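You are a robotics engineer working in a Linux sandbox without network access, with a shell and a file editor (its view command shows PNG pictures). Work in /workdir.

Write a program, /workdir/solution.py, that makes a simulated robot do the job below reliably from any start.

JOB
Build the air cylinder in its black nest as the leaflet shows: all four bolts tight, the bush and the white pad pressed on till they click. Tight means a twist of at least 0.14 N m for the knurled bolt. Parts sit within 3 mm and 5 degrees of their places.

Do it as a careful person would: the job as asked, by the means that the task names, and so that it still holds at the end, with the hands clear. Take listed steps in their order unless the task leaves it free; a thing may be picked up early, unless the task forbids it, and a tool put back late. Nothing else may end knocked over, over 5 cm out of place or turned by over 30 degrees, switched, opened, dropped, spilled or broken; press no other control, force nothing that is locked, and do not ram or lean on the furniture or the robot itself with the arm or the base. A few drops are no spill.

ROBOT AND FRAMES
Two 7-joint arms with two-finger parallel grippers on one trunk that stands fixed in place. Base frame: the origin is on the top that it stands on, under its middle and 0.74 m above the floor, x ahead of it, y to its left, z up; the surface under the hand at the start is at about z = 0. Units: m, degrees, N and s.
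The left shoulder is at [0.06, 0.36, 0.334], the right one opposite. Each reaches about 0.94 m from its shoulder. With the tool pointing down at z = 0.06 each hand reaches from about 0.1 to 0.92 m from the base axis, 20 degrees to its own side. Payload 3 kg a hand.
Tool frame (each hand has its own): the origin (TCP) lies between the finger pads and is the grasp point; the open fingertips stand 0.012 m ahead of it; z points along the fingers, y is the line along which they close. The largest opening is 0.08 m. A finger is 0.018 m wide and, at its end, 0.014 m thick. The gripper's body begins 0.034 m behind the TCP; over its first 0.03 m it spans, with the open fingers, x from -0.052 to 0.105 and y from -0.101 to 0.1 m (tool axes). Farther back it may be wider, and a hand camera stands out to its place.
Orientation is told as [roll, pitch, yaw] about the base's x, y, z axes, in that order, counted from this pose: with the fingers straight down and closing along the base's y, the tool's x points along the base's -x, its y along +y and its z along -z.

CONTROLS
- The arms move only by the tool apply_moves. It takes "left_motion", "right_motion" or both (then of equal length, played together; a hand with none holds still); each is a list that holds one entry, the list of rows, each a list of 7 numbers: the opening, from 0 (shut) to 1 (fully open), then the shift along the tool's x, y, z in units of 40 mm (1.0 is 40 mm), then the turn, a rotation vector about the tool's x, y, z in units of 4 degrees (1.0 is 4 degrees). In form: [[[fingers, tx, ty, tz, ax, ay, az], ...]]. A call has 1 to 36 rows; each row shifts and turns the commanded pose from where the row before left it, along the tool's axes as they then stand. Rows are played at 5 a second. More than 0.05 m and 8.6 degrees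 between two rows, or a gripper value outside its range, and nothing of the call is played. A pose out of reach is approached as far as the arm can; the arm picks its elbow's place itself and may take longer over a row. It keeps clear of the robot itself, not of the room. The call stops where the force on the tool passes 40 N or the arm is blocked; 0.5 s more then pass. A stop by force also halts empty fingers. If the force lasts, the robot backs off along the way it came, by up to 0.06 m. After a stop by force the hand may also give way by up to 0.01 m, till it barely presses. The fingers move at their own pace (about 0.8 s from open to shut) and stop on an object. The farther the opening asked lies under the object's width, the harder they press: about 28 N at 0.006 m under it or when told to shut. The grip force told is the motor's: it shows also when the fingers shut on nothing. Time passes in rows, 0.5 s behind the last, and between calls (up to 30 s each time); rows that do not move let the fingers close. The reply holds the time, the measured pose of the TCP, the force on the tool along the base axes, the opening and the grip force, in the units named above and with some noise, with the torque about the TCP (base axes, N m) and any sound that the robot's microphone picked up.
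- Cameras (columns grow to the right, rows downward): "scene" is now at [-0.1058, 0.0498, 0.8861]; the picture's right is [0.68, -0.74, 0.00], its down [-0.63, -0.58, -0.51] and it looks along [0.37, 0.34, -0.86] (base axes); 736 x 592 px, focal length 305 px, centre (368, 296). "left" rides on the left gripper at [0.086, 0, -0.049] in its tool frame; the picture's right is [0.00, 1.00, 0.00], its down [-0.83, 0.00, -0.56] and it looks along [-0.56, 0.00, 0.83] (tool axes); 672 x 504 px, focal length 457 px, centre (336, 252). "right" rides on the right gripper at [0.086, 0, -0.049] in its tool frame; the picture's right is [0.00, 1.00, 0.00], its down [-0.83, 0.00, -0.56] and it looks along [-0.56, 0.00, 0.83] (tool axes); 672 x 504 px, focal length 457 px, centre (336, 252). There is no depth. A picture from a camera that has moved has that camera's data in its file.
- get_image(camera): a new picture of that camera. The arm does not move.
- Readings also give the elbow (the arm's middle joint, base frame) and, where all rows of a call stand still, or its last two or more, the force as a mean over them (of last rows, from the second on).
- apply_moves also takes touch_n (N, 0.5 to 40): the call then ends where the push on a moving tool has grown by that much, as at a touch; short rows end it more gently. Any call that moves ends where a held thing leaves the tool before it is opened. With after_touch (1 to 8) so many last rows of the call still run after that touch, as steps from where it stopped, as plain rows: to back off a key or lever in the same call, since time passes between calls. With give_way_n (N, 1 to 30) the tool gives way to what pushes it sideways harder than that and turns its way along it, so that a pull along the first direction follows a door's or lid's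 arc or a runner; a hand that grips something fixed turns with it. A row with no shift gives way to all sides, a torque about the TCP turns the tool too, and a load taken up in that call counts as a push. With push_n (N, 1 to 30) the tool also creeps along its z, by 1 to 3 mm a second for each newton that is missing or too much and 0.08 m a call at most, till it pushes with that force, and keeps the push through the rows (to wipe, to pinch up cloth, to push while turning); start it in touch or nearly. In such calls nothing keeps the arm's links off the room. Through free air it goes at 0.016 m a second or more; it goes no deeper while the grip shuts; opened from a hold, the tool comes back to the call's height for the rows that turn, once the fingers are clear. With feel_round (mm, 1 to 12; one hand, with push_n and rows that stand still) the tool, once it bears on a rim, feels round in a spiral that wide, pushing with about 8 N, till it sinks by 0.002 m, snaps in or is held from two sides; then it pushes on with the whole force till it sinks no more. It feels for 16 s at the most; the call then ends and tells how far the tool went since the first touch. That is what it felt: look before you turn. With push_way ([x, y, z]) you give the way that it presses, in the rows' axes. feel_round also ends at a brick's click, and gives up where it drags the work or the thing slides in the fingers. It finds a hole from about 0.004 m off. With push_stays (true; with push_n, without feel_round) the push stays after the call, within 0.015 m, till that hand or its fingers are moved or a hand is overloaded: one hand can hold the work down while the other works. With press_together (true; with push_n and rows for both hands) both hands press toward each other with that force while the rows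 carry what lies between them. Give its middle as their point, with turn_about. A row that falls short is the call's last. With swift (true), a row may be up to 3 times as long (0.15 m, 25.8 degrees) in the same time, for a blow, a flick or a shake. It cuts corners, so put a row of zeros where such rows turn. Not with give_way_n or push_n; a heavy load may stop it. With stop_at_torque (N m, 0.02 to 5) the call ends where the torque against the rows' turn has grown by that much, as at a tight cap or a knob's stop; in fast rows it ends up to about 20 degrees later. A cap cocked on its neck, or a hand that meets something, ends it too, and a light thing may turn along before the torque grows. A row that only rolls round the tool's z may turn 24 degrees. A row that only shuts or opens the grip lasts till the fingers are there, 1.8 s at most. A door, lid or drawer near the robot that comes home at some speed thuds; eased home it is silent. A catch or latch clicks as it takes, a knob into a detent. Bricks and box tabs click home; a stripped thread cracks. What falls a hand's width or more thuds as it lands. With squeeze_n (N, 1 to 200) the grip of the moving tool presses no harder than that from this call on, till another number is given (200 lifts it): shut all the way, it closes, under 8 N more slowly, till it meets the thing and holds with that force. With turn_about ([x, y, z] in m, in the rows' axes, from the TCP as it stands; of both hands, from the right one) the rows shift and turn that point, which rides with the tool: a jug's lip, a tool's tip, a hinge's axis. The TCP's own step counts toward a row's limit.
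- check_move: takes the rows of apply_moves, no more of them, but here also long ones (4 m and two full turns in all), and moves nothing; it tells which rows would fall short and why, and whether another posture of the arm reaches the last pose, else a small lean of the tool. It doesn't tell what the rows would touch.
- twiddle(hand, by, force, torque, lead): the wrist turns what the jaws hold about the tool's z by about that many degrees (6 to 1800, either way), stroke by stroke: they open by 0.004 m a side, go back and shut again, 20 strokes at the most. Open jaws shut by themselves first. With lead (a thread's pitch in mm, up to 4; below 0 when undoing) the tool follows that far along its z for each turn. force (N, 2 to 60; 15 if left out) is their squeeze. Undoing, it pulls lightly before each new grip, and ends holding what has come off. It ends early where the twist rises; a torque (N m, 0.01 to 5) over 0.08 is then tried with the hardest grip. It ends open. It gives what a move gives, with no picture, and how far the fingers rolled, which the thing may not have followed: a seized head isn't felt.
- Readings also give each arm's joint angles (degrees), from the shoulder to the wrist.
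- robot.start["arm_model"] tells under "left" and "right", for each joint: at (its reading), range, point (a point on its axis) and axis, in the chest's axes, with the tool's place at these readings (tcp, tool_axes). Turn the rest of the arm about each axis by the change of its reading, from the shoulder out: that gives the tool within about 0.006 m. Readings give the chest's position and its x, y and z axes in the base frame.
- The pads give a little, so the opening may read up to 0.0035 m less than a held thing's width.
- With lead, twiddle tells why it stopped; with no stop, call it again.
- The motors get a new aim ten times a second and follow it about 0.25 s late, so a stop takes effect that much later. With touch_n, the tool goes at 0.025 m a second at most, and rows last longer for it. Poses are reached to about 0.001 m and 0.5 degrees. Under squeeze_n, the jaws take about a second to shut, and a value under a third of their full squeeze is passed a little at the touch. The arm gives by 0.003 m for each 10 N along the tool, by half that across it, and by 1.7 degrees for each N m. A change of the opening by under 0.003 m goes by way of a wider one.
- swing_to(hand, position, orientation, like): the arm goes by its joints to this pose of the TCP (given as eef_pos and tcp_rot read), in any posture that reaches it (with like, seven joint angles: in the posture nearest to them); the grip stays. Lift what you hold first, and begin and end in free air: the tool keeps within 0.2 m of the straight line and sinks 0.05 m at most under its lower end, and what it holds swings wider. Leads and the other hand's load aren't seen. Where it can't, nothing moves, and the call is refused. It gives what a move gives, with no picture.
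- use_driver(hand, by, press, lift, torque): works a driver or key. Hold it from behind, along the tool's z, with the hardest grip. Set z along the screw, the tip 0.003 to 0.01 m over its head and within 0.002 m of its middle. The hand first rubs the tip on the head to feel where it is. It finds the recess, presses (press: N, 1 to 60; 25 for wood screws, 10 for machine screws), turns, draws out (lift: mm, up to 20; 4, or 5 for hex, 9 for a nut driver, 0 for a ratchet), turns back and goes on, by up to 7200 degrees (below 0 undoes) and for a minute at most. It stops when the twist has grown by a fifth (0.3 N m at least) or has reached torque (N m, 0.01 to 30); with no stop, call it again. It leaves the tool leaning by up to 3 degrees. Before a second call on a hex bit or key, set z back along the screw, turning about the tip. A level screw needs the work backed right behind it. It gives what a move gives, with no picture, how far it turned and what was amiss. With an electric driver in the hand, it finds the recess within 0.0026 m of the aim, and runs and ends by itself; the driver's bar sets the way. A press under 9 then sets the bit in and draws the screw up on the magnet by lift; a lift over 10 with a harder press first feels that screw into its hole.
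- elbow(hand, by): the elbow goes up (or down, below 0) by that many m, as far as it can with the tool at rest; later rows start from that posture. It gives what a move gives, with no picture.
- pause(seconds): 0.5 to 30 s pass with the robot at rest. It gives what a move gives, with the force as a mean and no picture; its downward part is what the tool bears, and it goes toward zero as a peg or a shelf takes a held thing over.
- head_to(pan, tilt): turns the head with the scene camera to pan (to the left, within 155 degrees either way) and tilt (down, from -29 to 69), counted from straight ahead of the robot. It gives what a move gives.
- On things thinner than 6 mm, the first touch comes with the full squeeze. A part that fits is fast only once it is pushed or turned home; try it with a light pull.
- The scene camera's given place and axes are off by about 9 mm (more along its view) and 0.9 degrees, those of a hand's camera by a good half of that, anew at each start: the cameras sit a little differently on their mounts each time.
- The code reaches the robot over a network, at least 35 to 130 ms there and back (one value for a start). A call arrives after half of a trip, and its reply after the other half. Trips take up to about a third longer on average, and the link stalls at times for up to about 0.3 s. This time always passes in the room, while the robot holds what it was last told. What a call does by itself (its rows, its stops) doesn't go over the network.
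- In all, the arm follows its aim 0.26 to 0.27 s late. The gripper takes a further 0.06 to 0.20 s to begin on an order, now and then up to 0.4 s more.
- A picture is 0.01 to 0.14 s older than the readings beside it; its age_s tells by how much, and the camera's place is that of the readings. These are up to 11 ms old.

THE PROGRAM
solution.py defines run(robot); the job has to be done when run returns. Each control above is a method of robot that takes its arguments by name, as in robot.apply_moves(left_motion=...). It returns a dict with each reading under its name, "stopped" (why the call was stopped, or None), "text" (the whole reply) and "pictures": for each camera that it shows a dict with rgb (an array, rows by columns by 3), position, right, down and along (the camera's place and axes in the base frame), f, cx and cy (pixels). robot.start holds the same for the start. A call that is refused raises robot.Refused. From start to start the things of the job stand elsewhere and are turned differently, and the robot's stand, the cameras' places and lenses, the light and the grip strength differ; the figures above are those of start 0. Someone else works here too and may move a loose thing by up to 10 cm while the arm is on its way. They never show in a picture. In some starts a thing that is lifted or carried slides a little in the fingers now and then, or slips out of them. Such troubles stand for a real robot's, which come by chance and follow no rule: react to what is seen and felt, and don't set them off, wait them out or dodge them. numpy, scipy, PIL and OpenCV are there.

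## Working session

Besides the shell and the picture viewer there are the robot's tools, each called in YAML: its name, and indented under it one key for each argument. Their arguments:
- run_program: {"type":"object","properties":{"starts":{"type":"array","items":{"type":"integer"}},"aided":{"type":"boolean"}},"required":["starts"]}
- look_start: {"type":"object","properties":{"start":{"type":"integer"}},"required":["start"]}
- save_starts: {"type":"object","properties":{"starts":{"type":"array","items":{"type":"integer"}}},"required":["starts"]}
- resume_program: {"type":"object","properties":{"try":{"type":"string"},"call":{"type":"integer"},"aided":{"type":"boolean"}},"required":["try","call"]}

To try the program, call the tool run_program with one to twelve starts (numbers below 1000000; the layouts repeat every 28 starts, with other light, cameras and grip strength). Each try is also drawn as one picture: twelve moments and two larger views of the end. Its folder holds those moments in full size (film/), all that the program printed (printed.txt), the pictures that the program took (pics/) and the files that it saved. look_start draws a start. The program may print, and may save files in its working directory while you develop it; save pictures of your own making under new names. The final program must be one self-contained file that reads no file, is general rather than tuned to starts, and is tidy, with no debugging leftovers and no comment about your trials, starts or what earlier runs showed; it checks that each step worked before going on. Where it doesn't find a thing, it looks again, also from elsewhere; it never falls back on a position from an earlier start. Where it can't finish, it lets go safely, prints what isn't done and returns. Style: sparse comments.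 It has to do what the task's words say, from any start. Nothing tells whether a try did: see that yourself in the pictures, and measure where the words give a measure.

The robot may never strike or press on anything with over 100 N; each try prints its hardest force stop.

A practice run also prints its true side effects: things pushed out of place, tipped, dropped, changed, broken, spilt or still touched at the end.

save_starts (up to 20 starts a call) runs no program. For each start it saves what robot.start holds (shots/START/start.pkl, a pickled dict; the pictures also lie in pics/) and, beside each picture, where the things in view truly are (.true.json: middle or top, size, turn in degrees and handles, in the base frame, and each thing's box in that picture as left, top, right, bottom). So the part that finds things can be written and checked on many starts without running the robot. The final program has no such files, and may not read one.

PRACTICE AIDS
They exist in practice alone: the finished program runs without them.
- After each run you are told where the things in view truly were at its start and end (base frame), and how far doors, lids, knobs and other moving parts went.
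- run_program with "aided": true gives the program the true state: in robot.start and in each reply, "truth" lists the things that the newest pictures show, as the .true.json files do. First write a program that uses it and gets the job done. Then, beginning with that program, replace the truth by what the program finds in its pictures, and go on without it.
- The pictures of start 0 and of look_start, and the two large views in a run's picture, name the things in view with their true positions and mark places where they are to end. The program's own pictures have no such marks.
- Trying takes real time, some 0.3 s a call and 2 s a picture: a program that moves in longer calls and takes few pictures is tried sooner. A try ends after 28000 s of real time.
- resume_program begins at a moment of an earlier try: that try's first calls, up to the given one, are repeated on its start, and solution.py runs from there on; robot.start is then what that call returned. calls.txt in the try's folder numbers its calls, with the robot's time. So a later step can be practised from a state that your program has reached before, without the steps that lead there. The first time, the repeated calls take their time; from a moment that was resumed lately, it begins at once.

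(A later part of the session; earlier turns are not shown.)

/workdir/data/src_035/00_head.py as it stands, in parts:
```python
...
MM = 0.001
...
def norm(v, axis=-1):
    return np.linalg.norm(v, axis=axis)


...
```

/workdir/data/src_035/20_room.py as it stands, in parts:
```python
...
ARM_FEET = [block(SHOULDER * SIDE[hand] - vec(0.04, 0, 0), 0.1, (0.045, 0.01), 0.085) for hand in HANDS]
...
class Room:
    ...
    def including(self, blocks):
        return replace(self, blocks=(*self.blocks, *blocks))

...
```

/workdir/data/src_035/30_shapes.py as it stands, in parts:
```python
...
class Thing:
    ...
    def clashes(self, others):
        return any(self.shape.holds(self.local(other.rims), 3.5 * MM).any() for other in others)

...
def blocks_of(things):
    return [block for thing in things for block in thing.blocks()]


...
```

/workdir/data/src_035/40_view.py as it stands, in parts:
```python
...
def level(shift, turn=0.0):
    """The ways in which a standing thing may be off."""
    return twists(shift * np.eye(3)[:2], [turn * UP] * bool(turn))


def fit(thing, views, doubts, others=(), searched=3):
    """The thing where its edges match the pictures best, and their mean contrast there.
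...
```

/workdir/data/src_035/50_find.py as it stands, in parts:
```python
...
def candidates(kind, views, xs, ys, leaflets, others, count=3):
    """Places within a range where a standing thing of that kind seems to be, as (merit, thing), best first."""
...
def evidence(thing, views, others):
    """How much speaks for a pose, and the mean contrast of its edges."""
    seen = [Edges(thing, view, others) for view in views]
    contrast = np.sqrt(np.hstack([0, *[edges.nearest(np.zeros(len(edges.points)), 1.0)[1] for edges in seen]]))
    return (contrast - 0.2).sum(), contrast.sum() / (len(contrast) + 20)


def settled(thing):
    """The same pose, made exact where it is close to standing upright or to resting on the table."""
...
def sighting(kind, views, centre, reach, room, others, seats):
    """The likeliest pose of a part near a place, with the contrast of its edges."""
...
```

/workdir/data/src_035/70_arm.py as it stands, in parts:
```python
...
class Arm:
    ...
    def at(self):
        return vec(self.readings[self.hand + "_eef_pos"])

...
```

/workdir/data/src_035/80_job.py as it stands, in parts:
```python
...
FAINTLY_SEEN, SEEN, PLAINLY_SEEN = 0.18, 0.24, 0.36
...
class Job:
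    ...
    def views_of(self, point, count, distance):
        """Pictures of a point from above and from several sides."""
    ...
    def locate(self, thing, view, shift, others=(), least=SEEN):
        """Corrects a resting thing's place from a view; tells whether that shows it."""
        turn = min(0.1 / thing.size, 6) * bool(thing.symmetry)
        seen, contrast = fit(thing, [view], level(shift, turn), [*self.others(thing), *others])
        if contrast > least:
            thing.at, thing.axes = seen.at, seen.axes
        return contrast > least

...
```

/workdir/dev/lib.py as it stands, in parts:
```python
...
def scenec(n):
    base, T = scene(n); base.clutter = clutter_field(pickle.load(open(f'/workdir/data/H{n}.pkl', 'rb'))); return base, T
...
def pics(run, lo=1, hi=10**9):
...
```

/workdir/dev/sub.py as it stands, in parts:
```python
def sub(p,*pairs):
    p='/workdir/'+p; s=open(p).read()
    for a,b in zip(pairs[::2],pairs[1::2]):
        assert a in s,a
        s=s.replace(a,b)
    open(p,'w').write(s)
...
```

View /tmp/a.png

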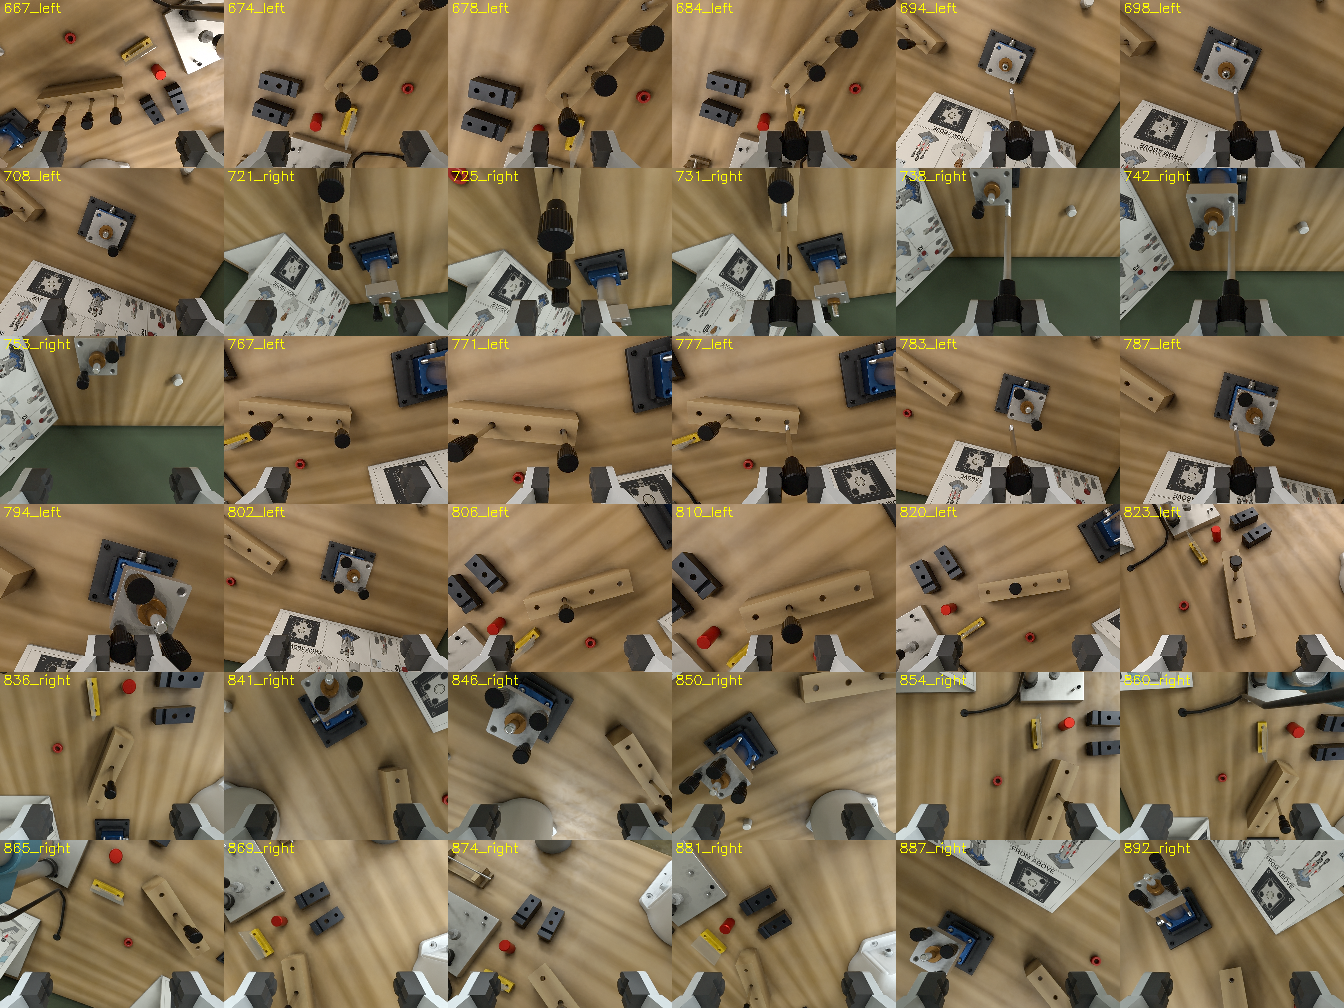

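```bash
cd /workdir; cat > /tmp/b.py <<'E'
exec(open('/workdir/dev/lib.py').read())
base,T=scenec(27); vs,_=pics('035_start307',820,836)
b=min([t for t in T if t.kind=='bolt'],key=lambda t:norm(t.at[:2]-(.33,.211))); others=[T[0],T[-1]]; print(b.at*1e3)
c=b.middle*(1,1,0); xs,ys=c[:2,None]+(-.23,.23)
for s,t in candidates('bolt',vs,xs,ys,base.leaflets,others)[:3]: print(s,t.at*1e3,t.clashes(others),evidence(t,vs,others))
t=fit(b,vs,level(3*MM),others); print(t[0].at*1e3,t[1],evidence(t[0],vs,others),[fit(b,[v],level(3*MM),others)[1] for v in vs],settled(t[0]).at*1e3,flush=True)
t,k=sighting('bolt',vs,c,.23,base.including(ARM_FEET+blocks_of(others)),others,[]); print(t.middle*1e3,t.tilt,k,evidence(t,vs,others))
E
timeout 25 python -u /tmp/b.py; sed -n '/^def evidence/,/^$/p' src/50_find.py
```

```text
[328.86 211.15   6.  ]
0.007921766500527451 [245.12  65.14   6.  ] False (np.float64(-12.902511148144525), np.float64(0.14684744921967133))
0.004560821979052792 [245.38 100.56   6.  ] False (np.float64(-34.38098096879265), np.float64(0.11527377269582197))
0.002836736580299978 [435.1  279.05   6.  ] False (np.float64(-37.041409061433725), np.float64(0.09339893750276955))
[329.39 210.42   6.  ] 0.23056178072708092 (np.float64(9.70397287098719), np.float64(0.21643796216422823)) [0.1355959849825545, 0.18161195656970486, 0.4398151703482527] [329.39 210.42   6.  ]
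[312.5  202.53  64.89] 28.818 0.21715660110064955 (np.float64(12.394647447893245), np.float64(0.21692469243526866))
def evidence(thing, views, others):
    """How much speaks for a pose, and the mean contrast of its edges."""
    seen = [Edges(thing, view, others) for view in views]
    contrast = np.sqrt(np.hstack([0, *[edges.nearest(np.zeros(len(edges.points)), 1.0)[1] for edges in seen]]))
    return (contrast - 0.2).sum(), contrast.sum() / (len(contrast) + 20)
```

```bash
cd /workdir; grep -n "def search" -A42 src/80_job.py; grep -n "PLAINLY_SEEN" src/*.py | head; grep -n "def locate" -A22 src/*.py; grep -n "self.taken" src/*.py
```

```text
190:    def search(self, part, step):
191-        """Looks for a lost part near where it was, then all over the table. What was on the rod cannot be far."""
192-        room = self.base.including(ARM_FEET + blocks_of(self.others()))
193-        seat, is_due, sinks = self.place_of(step, step.seat), part.kind == step.kind, part.kind in IN_BARREL
194-        if is_due and sinks and self.is_in_barrel(seat):
195-            return seat
196-        seek = partial(sighting, part.kind, room=room, others=self.others(), seats=[seat] * (is_due and not sinks))
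197-        table = [vec(x, y, 0) for y in np.arange(room.left_wall - 0.14, -0.45, -0.26) for x in (0.2, 0.42)]
198-        likeliest, most = None, SEEN
199-        for centre in part.middle * (1, 1, 0), *sorted(table, key=lambda place: norm(place - part.middle)):
200-            found, contrast = seek(self.views_of(centre, 3, 0.33), centre, 0.23)
201-            if contrast > SEEN and (contrast < PLAINLY_SEEN or norm((found.middle - centre)[:2]) > 0.1):
202-                found, contrast = seek(self.views_of(found.middle, 3, 0.26), found.middle, 0.03 + found.size)
203-            if contrast > (SEEN + PLAINLY_SEEN) / 2:
204-                return found
205-            if sinks and norm((part.middle - seat.middle)[:2]) < 3 * MM and part.floor < 0.14:
206-                return seat
207-            if contrast > most and room.gap(found.middle[None], 0) > 0:
208-                likeliest, most = found, contrast
209-        if not likeliest:
210-            raise Missing(f"the {part.kind} is nowhere to be seen")
211-        return likeliest
212-
213-    def recover(self, part, step):
214-        found, seat = self.search(part, step), self.place_of(step, step.seat)
215-        self.lost.remove(part)
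216-        if part.kind != step.kind or not step.is_seated(found, seat):
217-            self.loose.append(found)
218-        elif step.kind == "cushion ring":
219-            self.reseat(step)
220-        else:
221-            self.built[step.name] = seat.shifted((found.at - seat.at) * (1, 1, 0))
222-
223-    # ------------------------------------------------------------ planning
224-
225-    def place_of(self, step, height):
226-        guide, square = self.built[step.guide], self.built.get("rear head", self.built["nest"])
227-        return standing(step.kind, guide.top + guide.axes @ step.offset, square.yaw, height * MM)
228-
229-    def work(self, *without):
230-        return blocks_of(built for built in self.built.values() if built not in without)
231-
232-    def goal(self, step):
src/80_job.py:53:FAINTLY_SEEN, SEEN, PLAINLY_SEEN = 0.18, 0.24, 0.36
src/80_job.py:201:            if contrast > SEEN and (contrast < PLAINLY_SEEN or norm((found.middle - centre)[:2]) > 0.1):
src/80_job.py:203:            if contrast > (SEEN + PLAINLY_SEEN) / 2:
src/80_job.py:540:            seen = self.locate(part, self.look(arm.hand), 1.5 * MM, least=PLAINLY_SEEN if part.kind == "bolt" else SEEN)
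src/80_job.py:331:    def locate(self, thing, view, shift, others=(), least=SEEN):
src/80_job.py-332-        """Corrects a resting thing's place from a view; tells whether that shows it."""
src/80_job.py-333-        turn = min(0.1 / thing.size, 6) * bool(thing.symmetry)
src/80_job.py-334-        seen, contrast = fit(thing, [view], level(shift, turn), [*self.others(thing), *others])
src/80_job.py-335-        if contrast > least:
src/80_job.py-336-            thing.at, thing.axes = seen.at, seen.axes
src/80_job.py-337-        return contrast > least
src/80_job.py-338-
src/80_job.py-339-    def approach(self, stance):
src/80_job.py-340-        """Brings the fingers down around a loose part, aiming by sight."""
src/80_job.py-341-        arm, part = self.arms[stance.hand], stance.site.thing
src/80_job.py-342-        planned, low = replace(part), min(HOLDS[part.kind][0] * MM + 0.012, stance.rise)
src/80_job.py-343-        arm.grip(FULL_OPENING)
src/80_job.py-344-        self.swing(arm.hand, stance.posture)
src/80_job.py-345-        for height, shift, least in (low, 4 * MM, SEEN), (0, 2 * MM, FAINTLY_SEEN):
src/80_job.py-346-            view = self.look(arm.hand)
src/80_job.py-347-            if not self.locate(part, view, shift, least=least) and arm.opening:
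src/80_job.py-348-                self.miss(part)
src/80_job.py-349-                self.tries["sight"] += 1
src/80_job.py-350-                arm.shunned += [arm.goal] * (self.tries["sight"] > 1)
src/80_job.py-351-            if self.lost:
src/80_job.py-352-                raise Trouble(f"the {self.lost[0].kind} is no longer where it was")
src/80_job.py-353-            turn = part.axes @ planned.axes.T
src/80_job.py:67:        self.reachable, self.taken, self.tries, self.turned = set(), None, Counter(), Counter()
src/80_job.py:321:        spots = [ways.site(spot, any_yaw=True) for spot in self.spots(self.taken)] or [ways.site(self.taken)]
src/80_job.py:323:        lying = [ways.site(spot, any_yaw=True) for spot in self.spots(self.taken, [LYING_TILT[arm.held.kind]])]
src/80_job.py:373:        self.taken, arm.held, arm.held_width = part, held, arm.width
src/80_job.py:462:        if self.taken.is_fallen or spot.tilt or not self.locate(spot, self.look(arm.hand), 4 * MM):
src/80_job.py:706:        parts = [self.taken] if holder else self.loose
```

```bash
cd /workdir; python3 - <<'E'
exec(open('dev/sub.py').read())
sub('src/80_job.py', """            found, contrast = seek(self.views_of(centre, 3, 0.33), centre, 0.23)
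""", """            views = self.views_of(centre, 3, 0.33)
            if part.kind == "bolt" and self.is_back_in_block(views):
                return self.taken
            found, contrast = seek(views, centre, 0.23)
""")
sub('src/80_job.py', """    def recover(self, part, step):
""", """    def is_back_in_block(self, views):
        bolt = self.taken
        if not bolt or bolt.kind != "bolt" or bolt.is_fallen or bolt in self.loose:
            return False
        return any(self.locate(bolt, view, 3 * MM, least=PLAINLY_SEEN) for view in views)

    def recover(self, part, step):
""")
E
dev/mk.sh final; awk 'length>120' solution.py; python3 -c "import solution"; grep -n "def views_of" -A14 solution.py; grep -n "is_fallen" solution.py | head -4; grep -n "^class Thing" -B1 solution.py; grep -n "def others" -A4 solution.py; diff data/final_v3.py solution.py
```

```text
1859:    def views_of(self, point, count, distance):
1860-        """Pictures of a point from above and from several sides."""
1861-        def cost(hand, place):
1862-            is_parked = self.arms[hand].at[2] > 0.6
1863-            return self.viewpoint(hand, place[:3], *place[3:])[0] + 1.5 * is_parked + 6 * (place[4] != 34)
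1864-
1865-        places = [vec(point - distance * (tool_axes(yaw, pitch) @ CAMERA_AXES)[:, 2], yaw, pitch)
1866-                  for yaw in range(-180, 180, 30) for pitch in (8, 34, 54)]
1867-        views = []
1868-        for _ in range(count):
1869-            hand, place = min(itertools.product(HANDS, places), key=lambda option: cost(*option))
1870-            self.arms[hand].grip(FULL_OPENING)
1871-            views += self.views_from(hand, [place])
1872-            places = [other for other in places if norm((other - place)[:3]) > 0.3 * distance]
1873-        return views
495:    def is_fallen(self):
514:        return self.is_fallen and not self.is_low and abs(np.cross(unit(way), self.axis)[2]) > 0.3
528:        if self.is_fallen:
1260:    if part.is_fallen:
455-@dataclass(eq=False)
456:class Thing:
1804:    def others(self, *without):
1805-        return [thing for thing in (*self.fixtures, *self.loose, *self.built.values()) if thing not in without]
1806-
1807-    def other_arm(self, hand):
1808-        return self.arms[HANDS[hand == "left"]]
1933c1933,1936
<             found, contrast = seek(self.views_of(centre, 3, 0.33), centre, 0.23)
---
>             views = self.views_of(centre, 3, 0.33)
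>             if part.kind == "bolt" and self.is_back_in_block(views):
>                 return self.taken
>             found, contrast = seek(views, centre, 0.23)
1944a1948,1953
> 
>     def is_back_in_block(self, views):
>         bolt = self.taken
>         if not bolt or bolt.kind != "bolt" or bolt.is_fallen or bolt in self.loose:
>             return False
>         return any(self.locate(bolt, view, 3 * MM, least=PLAINLY_SEEN) for view in views)
```

run_program:
  starts: [312,313,314,315,317,323,325,326]

```text
start 312: the program ran to its end; ended at 1718 s after 1080 calls; force stops 0; side effects: none; picture: runs/036_start312/film.png
truly, at the start (base frame, m): rear head middle [0.392, 0.646, 0.012], turned 113.0 degrees; cushion ring middle [0.235, 0.346, 0.005], turned 71.0 degrees; cylinder barrel middle [0.431, 0.336, 0.035], turned 38.0 degrees; piston middle [0.408, 0.441, 0.056], turned -30.0 degrees; return spring middle [0.204, 0.219, 0.02], turned -51.0 degrees; front head middle [0.315, 0.243, 0.011], turned -129.0 degrees; wiper ring middle [0.295, 0.137, 0.005], turned -65.0 degrees; clamp pad middle [0.119, 0.175, 0.011], turned 44.0 degrees; knurled bolt middle [0.445, 0.235, 0.067], turned 86.0 degrees; knurled bolt middle [0.441, 0.189, 0.067], turned 86.0 degrees; knurled bolt middle [0.438, 0.144, 0.067], turned 86.0 degrees; knurled bolt middle [0.436, 0.099, 0.067], turned 86.0 degrees; leaflet middle [0.59, 0.393, 0.133], turned -90.0 degrees; spark guard middle [0.36, -0.007, 0.029], turned -86.0 degrees; bolt block middle [0.44, 0.166, 0.028], turned -94.0 degrees; end stop middle [0.3, -0.025, 0.018], turned 90.0 degrees
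truly, at the end (base frame, m): rear head middle [0.322, 0.365, 0.02], turned -90.0 degrees; cylinder barrel middle [0.33, 0.365, 0.061], turned -161.0 degrees; piston middle [0.33, 0.365, 0.088], turned -36.0 degrees; front head middle [0.33, 0.365, 0.101], turned -90.0 degrees; wiper ring middle [0.33, 0.365, 0.126], turned -73.0 degrees; guide bush middle [0.33, 0.365, 0.111], turned 23.0 degrees; clamp pad middle [0.33, 0.365, 0.143], turned -38.0 degrees; knurled bolt middle [0.351, 0.343, 0.079], turned 97.0 degrees; knurled bolt middle [0.308, 0.343, 0.079], turned -167.0 degrees; knurled bolt middle [0.308, 0.386, 0.079], turned 120.0 degrees; knurled bolt middle [0.351, 0.386, 0.079], turned 83.0 degrees
the rear head has left the fingers
the bolt has left the fingers

start 313: the program ran to its end; ended at 1724 s after 1113 calls; force stops 0; side effects: none; picture: runs/036_start313/film.png
truly, at the start (base frame, m): rear head middle [0.213, 0.297, 0.012], turned 171.0 degrees; cushion ring middle [0.464, 0.298, 0.005], turned 178.0 degrees; cylinder barrel middle [0.397, 0.295, 0.035], turned 10.0 degrees; piston middle [0.333, 0.148, 0.056], turned 102.0 degrees; magnet ring middle [0.363, 0.412, 0.005], turned 71.0 degrees; return spring middle [0.416, 0.441, 0.02], turned 74.0 degrees; front head middle [0.215, 0.146, 0.011], turned 51.0 degrees; guide bush middle [0.303, 0.43, 0.011], turned 33.0 degrees; clamp pad middle [0.308, 0.097, 0.011], turned 127.0 degrees; knurled bolt middle [0.459, 0.171, 0.067], turned 73.0 degrees; knurled bolt middle [0.445, 0.127, 0.067], turned 73.0 degrees; knurled bolt middle [0.432, 0.084, 0.067], turned 73.0 degrees; knurled bolt middle [0.42, 0.041, 0.067], turned 73.0 degrees; bolt block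 middle [0.438, 0.106, 0.028], turned -107.0 degrees; leaflet middle [0.597, 0.297, 0.133], turned -90.0 degrees; spark guard middle [0.36, -0.107, 0.029], turned -86.0 degrees
truly, at the end (base frame, m): rear head middle [0.322, 0.265, 0.02], turned -90.0 degrees; cylinder barrel middle [0.33, 0.265, 0.061], turned 11.0 degrees; piston middle [0.33, 0.265, 0.088], turned 147.0 degrees; magnet ring middle [0.33, 0.266, 0.051], turned 24.0 degrees; return spring middle [0.329, 0.269, 0.075], turned 37.0 degrees; front head middle [0.33, 0.265, 0.101], turned -91.0 degrees; guide bush middle [0.33, 0.265, 0.111], turned 130.0 degrees; clamp pad middle [0.33, 0.265, 0.143], turned -57.0 degrees; knurled bolt middle [0.308, 0.287, 0.079], turned -142.0 degrees; knurled bolt middle [0.308, 0.244, 0.079], turned 9.0 degrees; knurled bolt middle [0.351, 0.243, 0.079], turned 76.0 degrees
the magnet ring is no longer where it was
the magnet ring is no longer where it was

start 314: the program ran to its end; ended at 1750 s after 1063 calls; force stops 0; side effects: none; picture: runs/036_start314/film.png
truly, at the start (base frame, m): piston middle [0.436, 0.529, 0.056], turned -96.0 degrees; magnet ring middle [0.28, 0.644, 0.005], turned 125.0 degrees; front head middle [0.395, 0.281, 0.011], turned 120.0 degrees; guide bush middle [0.156, 0.255, 0.011], turned 120.0 degrees; clamp pad middle [0.255, 0.293, 0.011], turned -124.0 degrees; knurled bolt middle [0.311, 0.237, 0.067], turned 52.0 degrees; knurled bolt middle [0.283, 0.201, 0.067], turned 52.0 degrees; knurled bolt middle [0.255, 0.165, 0.067], turned 52.0 degrees; knurled bolt middle [0.228, 0.129, 0.067], turned 52.0 degrees; leaflet middle [0.588, 0.397, 0.133], turned -91.0 degrees; spark guard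 middle [0.36, -0.007, 0.029], turned -86.0 degrees; end stop middle [0.3, -0.025, 0.018], turned 90.0 degrees; bolt block middle [0.269, 0.183, 0.028], turned -128.0 degrees; leaflet middle [0.584, -0.31, 0.133], turned -90.0 degrees
truly, at the end (base frame, m): rear head middle [0.322, 0.365, 0.02], turned -89.0 degrees; cylinder barrel middle [0.33, 0.365, 0.061], turned 91.0 degrees; piston middle [0.33, 0.365, 0.088], turned -116.0 degrees; front head middle [0.33, 0.365, 0.101], turned 90.0 degrees; wiper ring middle [0.33, 0.365, 0.126], turned -167.0 degrees; guide bush middle [0.33, 0.365, 0.111], turned -176.0 degrees; clamp pad middle [0.33, 0.365, 0.143], turned 64.0 degrees; knurled bolt middle [0.352, 0.344, 0.079], turned 38.0 degrees; knurled bolt middle [0.309, 0.343, 0.079], turned 70.0 degrees; knurled bolt middle [0.351, 0.387, 0.079], turned -119.0 degrees; knurled bolt middle [0.308, 0.386, 0.079], turned 72.0 degrees

start 315: the program ran to its end; ended at 2495 s after 1512 calls; force stops 0; side effects: none; picture: runs/036_start315/film.png
truly, at the start (base frame, m): cushion ring middle [0.449, 0.284, 0.005], turned 46.0 degrees; cylinder barrel middle [0.341, 0.606, 0.035], turned -154.0 degrees; return spring middle [0.454, 0.414, 0.02], turned 85.0 degrees; front head middle [0.469, 0.152, 0.011], turned -73.0 degrees; guide bush middle [0.283, 0.302, 0.011], turned 13.0 degrees; clamp pad middle [0.391, 0.435, 0.011], turned 171.0 degrees; knurled bolt middle [0.371, 0.368, 0.067], turned 96.0 degrees; knurled bolt middle [0.375, 0.323, 0.067], turned 96.0 degrees; knurled bolt middle [0.38, 0.278, 0.067], turned 96.0 degrees; knurled bolt middle [0.386, 0.233, 0.067], turned 96.0 degrees; leaflet middle [0.594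, 0.505, 0.133], turned -90.0 degrees; leaflet middle [0.584, -0.21, 0.133], turned -90.0 degrees; spark guard middle [0.36, 0.093, 0.029], turned -86.0 degrees; end stop middle [0.3, 0.075, 0.018], turned 90.0 degrees; bolt block middle [0.377, 0.3, 0.028], turned -84.0 degrees
truly, at the end (base frame, m): rear head middle [0.323, 0.465, 0.02], turned -90.0 degrees; cylinder barrel middle [0.331, 0.466, 0.061], turned -169.0 degrees; front head middle [0.33, 0.465, 0.101], turned 180.0 degrees; wiper ring middle [0.331, 0.465, 0.126], turned -135.0 degrees; guide bush middle [0.33, 0.465, 0.111], turned 46.0 degrees; clamp pad middle [0.33, 0.466, 0.143], turned 177.0 degrees; knurled bolt middle [0.309, 0.487, 0.079], turned 94.0 degrees; knurled bolt middle [0.352, 0.444, 0.079], turned 84.0 degrees; knurled bolt middle [0.309, 0.444, 0.079], turned 70.0 degrees; knurled bolt middle [0.352, 0.487, 0.079], turned 153.0 degrees
the barrel has left the fingers
the front head has left the fingers
the front head has slid in the fingers
the wiper ring has left the fingers
the wiper ring has left the fingers

start 317: the program ran to its end; ended at 1544 s after 1020 calls; force stops 0; side effects: none; picture: runs/036_start317/film.png
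truly, at the start (base frame, m): rear head middle [0.289, 0.391, 0.012], turned -115.0 degrees; cushion ring middle [0.234, 0.228, 0.005], turned 32.0 degrees; cylinder barrel middle [0.279, 0.151, 0.035], turned 96.0 degrees; piston middle [0.428, 0.217, 0.056], turned -28.0 degrees; magnet ring middle [0.462, 0.293, 0.005], turned -173.0 degrees; front head middle [0.088, 0.222, 0.011], turned -13.0 degrees; wiper ring middle [0.441, 0.352, 0.005], turned -144.0 degrees; guide bush middle [0.161, 0.045, 0.011], turned 82.0 degrees; clamp pad middle [0.209, 0.103, 0.011], turned -103.0 degrees; knurled bolt middle [0.409, 0.156, 0.067], turned 86.0 degrees; knurled bolt middle [0.406, 0.111, 0.067], turned 86.0 degrees; knurled bolt middle [0.403, 0.066, 0.067], turned 86.0 degrees; knurled bolt middle [0.402, 0.02, 0.067], turned 86.0 degrees; bolt block middle [0.405, 0.088, 0.028], turned -94.0 degrees; leaflet middle [0.594, 0.305, 0.133], turned -90.0 degrees; spark guard middle [0.36, -0.107, 0.029], turned -86.0 degrees
truly, at the end (base frame, m): rear head middle [0.322, 0.265, 0.02], turned -91.0 degrees; cylinder barrel middle [0.33, 0.265, 0.061], turned 45.0 degrees; piston middle [0.33, 0.265, 0.088], turned -21.0 degrees; front head middle [0.33, 0.265, 0.101], turned -1.0 degrees; wiper ring middle [0.33, 0.265, 0.126], turned -148.0 degrees; guide bush middle [0.33, 0.265, 0.111], turned -121.0 degrees; clamp pad middle [0.33, 0.265, 0.143], turned -126.0 degrees; knurled bolt middle [0.309, 0.287, 0.079], turned 60.0 degrees; knurled bolt middle [0.352, 0.286, 0.079], turned 32.0 degrees; knurled bolt middle [0.351, 0.243, 0.079], turned 94.0 degrees; knurled bolt middle [0.308, 0.244, 0.079], turned 55.0 degrees
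the cushion ring is no longer where it was

start 323: the program ran to its end; ended at 1902 s after 1240 calls; force stops 0; side effects: none; picture: runs/036_start323/film.png
truly, at the start (base frame, m): rear head middle [0.44, 0.389, 0.012], turned -107.0 degrees; cushion ring middle [0.337, 0.559, 0.005], turned -158.0 degrees; cylinder barrel middle [0.241, 0.258, 0.035], turned -52.0 degrees; piston middle [0.393, 0.594, 0.056], turned -110.0 degrees; front head middle [0.262, 0.583, 0.011], turned 177.0 degrees; wiper ring middle [0.33, 0.496, 0.005], turned -89.0 degrees; guide bush middle [0.54, 0.146, 0.011], turned -90.0 degrees; clamp pad middle [0.248, 0.183, 0.011], turned 59.0 degrees; knurled bolt middle [0.443, 0.267, 0.067], turned 90.0 degrees; knurled bolt middle [0.443, 0.221, 0.067], turned 90.0 degrees; knurled bolt middle [0.443, 0.176, 0.067], turned 90.0 degrees; knurled bolt middle [0.445, 0.13, 0.067], turned 90.0 degrees; leaflet middle [0.597, 0.405, 0.133], turned -90.0 degrees; bolt block middle [0.443, 0.198, 0.028], turned -90.0 degrees; spark guard middle [0.36, -0.007, 0.029], turned -86.0 degrees; leaflet middle [0.584, -0.31, 0.133], turned -90.0 degrees
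truly, at the end (base frame, m): rear head middle [0.322, 0.365, 0.02], turned -91.0 degrees; cylinder barrel middle [0.33, 0.365, 0.061], turned 151.0 degrees; piston middle [0.33, 0.365, 0.088], turned -65.0 degrees; front head middle [0.33, 0.365, 0.101], turned 179.0 degrees; wiper ring middle [0.33, 0.365, 0.126], turned -113.0 degrees; guide bush middle [0.33, 0.365, 0.111], turned -119.0 degrees; clamp pad middle [0.33, 0.365, 0.143], turned 11.0 degrees; knurled bolt middle [0.309, 0.387, 0.079], turned 157.0 degrees; knurled bolt middle [0.352, 0.386, 0.079], turned -98.0 degrees; knurled bolt middle [0.351, 0.343, 0.079], turned 140.0 degrees; knurled bolt middle [0.308, 0.344, 0.079], turned -178.0 degrees
the bolt has left the fingers

start 325: the program ran to its end; ended at 2964 s after 1456 calls; force stops 0; side effects: none; picture: runs/036_start325/film.png
truly, at the start (base frame, m): rear head middle [0.257, 0.528, 0.012], turned -141.0 degrees; cylinder barrel middle [0.24, 0.181, 0.035], turned 31.0 degrees; piston middle [0.23, 0.294, 0.056], turned 161.0 degrees; magnet ring middle [0.364, 0.374, 0.005], turned -76.0 degrees; front head middle [0.129, 0.174, 0.011], turned 79.0 degrees; wiper ring middle [0.261, 0.035, 0.005], turned -174.0 degrees; guide bush middle [0.229, 0.085, 0.011], turned 135.0 degrees; clamp pad middle [0.232, 0.24, 0.011], turned -43.0 degrees; knurled bolt middle [0.428, 0.252, 0.067], turned 76.0 degrees; knurled bolt middle [0.416, 0.207, 0.067], turned 76.0 degrees; knurled bolt middle [0.405, 0.163, 0.067], turned 76.0 degrees; knurled bolt middle [0.395, 0.119, 0.067], turned 76.0 degrees; leaflet middle [0.581, 0.281, 0.133], turned -92.0 degrees; bolt block middle [0.41, 0.185, 0.028], turned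 -104.0 degrees; spark guard middle [0.36, -0.107, 0.029], turned -86.0 degrees
truly, at the end (base frame, m): rear head middle [0.323, 0.266, 0.02], turned -90.0 degrees; cushion ring middle [0.33, 0.265, 0.027], turned -105.0 degrees; cylinder barrel middle [0.332, 0.269, 0.063], turned -5.0 degrees; piston middle [0.33, 0.264, 0.089], turned 85.0 degrees; magnet ring middle [0.335, 0.279, 0.105], turned 131.0 degrees; return spring middle [0.272, 0.157, 0.02], turned 18.0 degrees; front head middle [0.129, 0.174, 0.011], turned 79.0 degrees; wiper ring middle [0.261, 0.035, 0.005], turned -174.0 degrees; guide bush middle [0.229, 0.085, 0.011], turned 135.0 degrees; clamp pad middle [0.23, 0.241, 0.011], turned -43.0 degrees; knurled bolt middle [0.428, 0.252, 0.067], turned 76.0 degrees; knurled bolt middle [0.416, 0.207, 0.067], turned 76.0 degrees; knurled bolt middle [0.405, 0.163, 0.067], turned 76.0 degrees; knurled bolt middle [0.395, 0.119, 0.067], turned 76.0 degrees
the magnet ring is not seen in its place
the magnet ring has slid in the fingers
the magnet ring does not go in
the magnet ring has slid in the fingers
the magnet ring is not seen in its place
the spring does not go in
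the spring has slid in the fingers
the spring does not go in
the spring does not go in
the spring does not go in
the spring does not go in
the spring has slid in the fingers
the spring met something on its way down
the spring does not go in
the spring does not go in
the spring does not go in
the spring does not go in
the spring does not go in
the spring does not go in
the spring does not go in
the spring does not go in
the spring does not go in
the spring does not go in
the spring does not go in
the spring does not go in
the spring does not go in
the spring does not go in
the spring does not go in
the spring does not go in
the spring does not go in
the spring does not go in
the spring cannot be brought to its place
Not done, as the spring cannot be brought to its place: spring, front head, bush, bolt 1, bolt 2, bolt 3, bolt 4, wiper ring, pad

start 326: the program ran to its end; ended at 1823 s after 1219 calls; force stops 0; side effects: none; picture: runs/036_start326/film.png
truly, at the start (base frame, m): rear head middle [0.405, 0.521, 0.012], turned 68.0 degrees; cylinder barrel middle [0.231, 0.208, 0.035], turned -136.0 degrees; piston middle [0.433, 0.263, 0.056], turned 178.0 degrees; magnet ring middle [0.291, 0.415, 0.005], turned 130.0 degrees; return spring middle [0.322, 0.519, 0.02], turned -166.0 degrees; front head middle [0.143, 0.212, 0.011], turned -66.0 degrees; wiper ring middle [0.2, 0.035, 0.005], turned 33.0 degrees; guide bush middle [0.198, 0.111, 0.011], turned 80.0 degrees; clamp pad middle [0.535, 0.049, 0.011], turned 164.0 degrees; knurled bolt middle [0.348, 0.174, 0.067], turned 83.0 degrees; knurled bolt middle [0.342, 0.128, 0.067], turned 83.0 degrees; knurled bolt middle [0.336, 0.084, 0.067], turned 83.0 degrees; knurled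 bolt middle [0.332, 0.038, 0.067], turned 83.0 degrees; spark guard middle [0.36, -0.057, 0.029], turned -86.0 degrees; bolt block middle [0.339, 0.106, 0.028], turned -97.0 degrees; leaflet middle [0.579, 0.357, 0.133], turned -86.0 degrees
truly, at the end (base frame, m): rear head middle [0.322, 0.315, 0.02], turned -90.0 degrees; cylinder barrel middle [0.33, 0.315, 0.061], turned 34.0 degrees; piston middle [0.33, 0.315, 0.088], turned -173.0 degrees; magnet ring middle [0.33, 0.316, 0.051], turned -47.0 degrees; return spring middle [0.332, 0.318, 0.075], turned -161.0 degrees; front head middle [0.33, 0.315, 0.101], turned -90.0 degrees; clamp pad middle [0.33, 0.315, 0.143], turned 144.0 degrees; knurled bolt middle [0.352, 0.294, 0.079], turned 123.0 degrees; knurled bolt middle [0.352, 0.337, 0.079], turned 54.0 degrees; knurled bolt middle [0.309, 0.294, 0.079], turned 128.0 degrees; knurled bolt middle [0.309, 0.337, 0.079], turned -31.0 degrees
```

View /workdir/runs/036_start313/film.png

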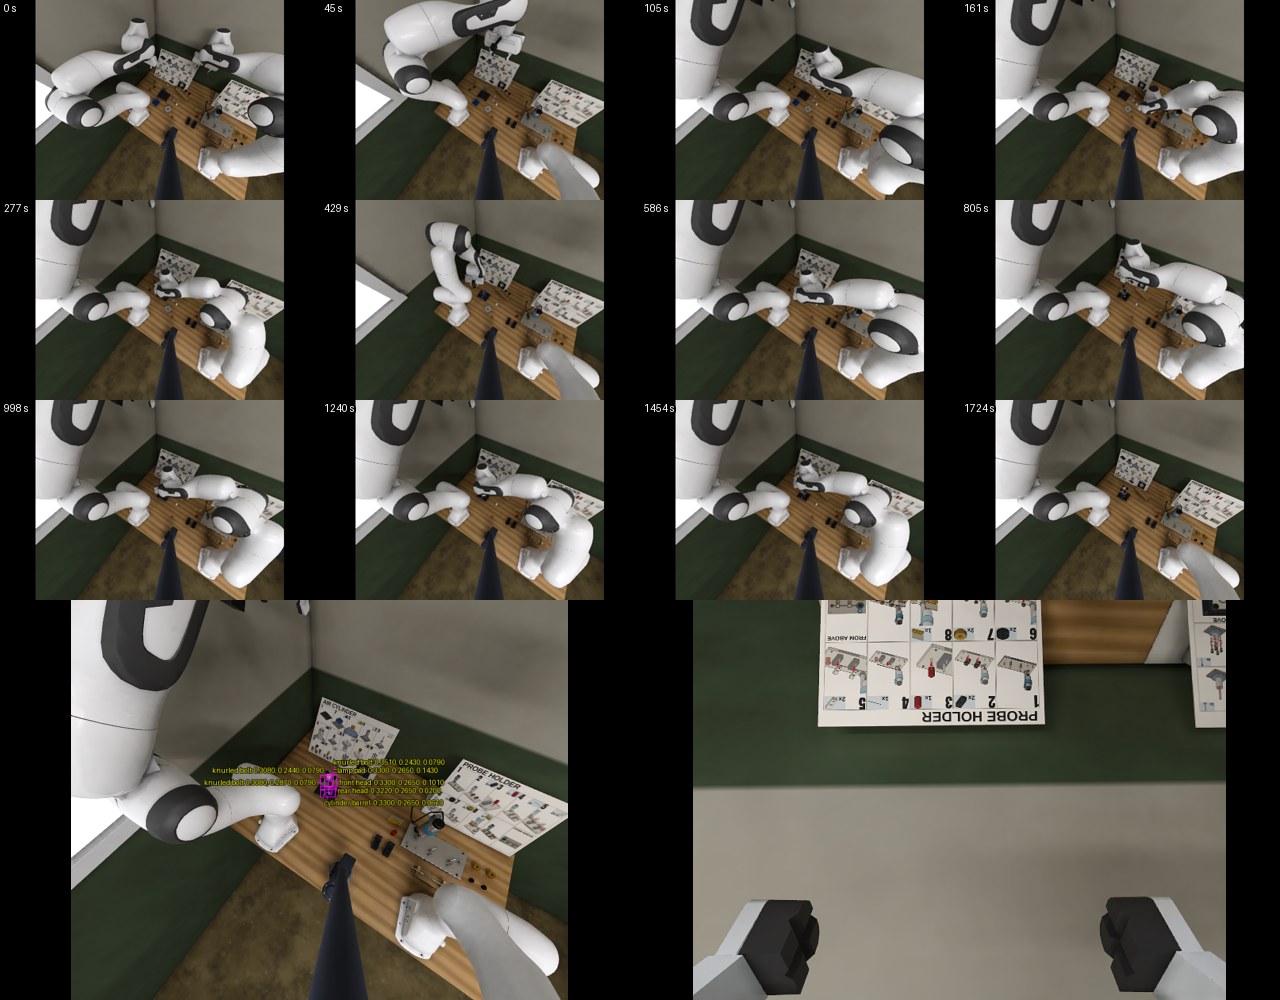

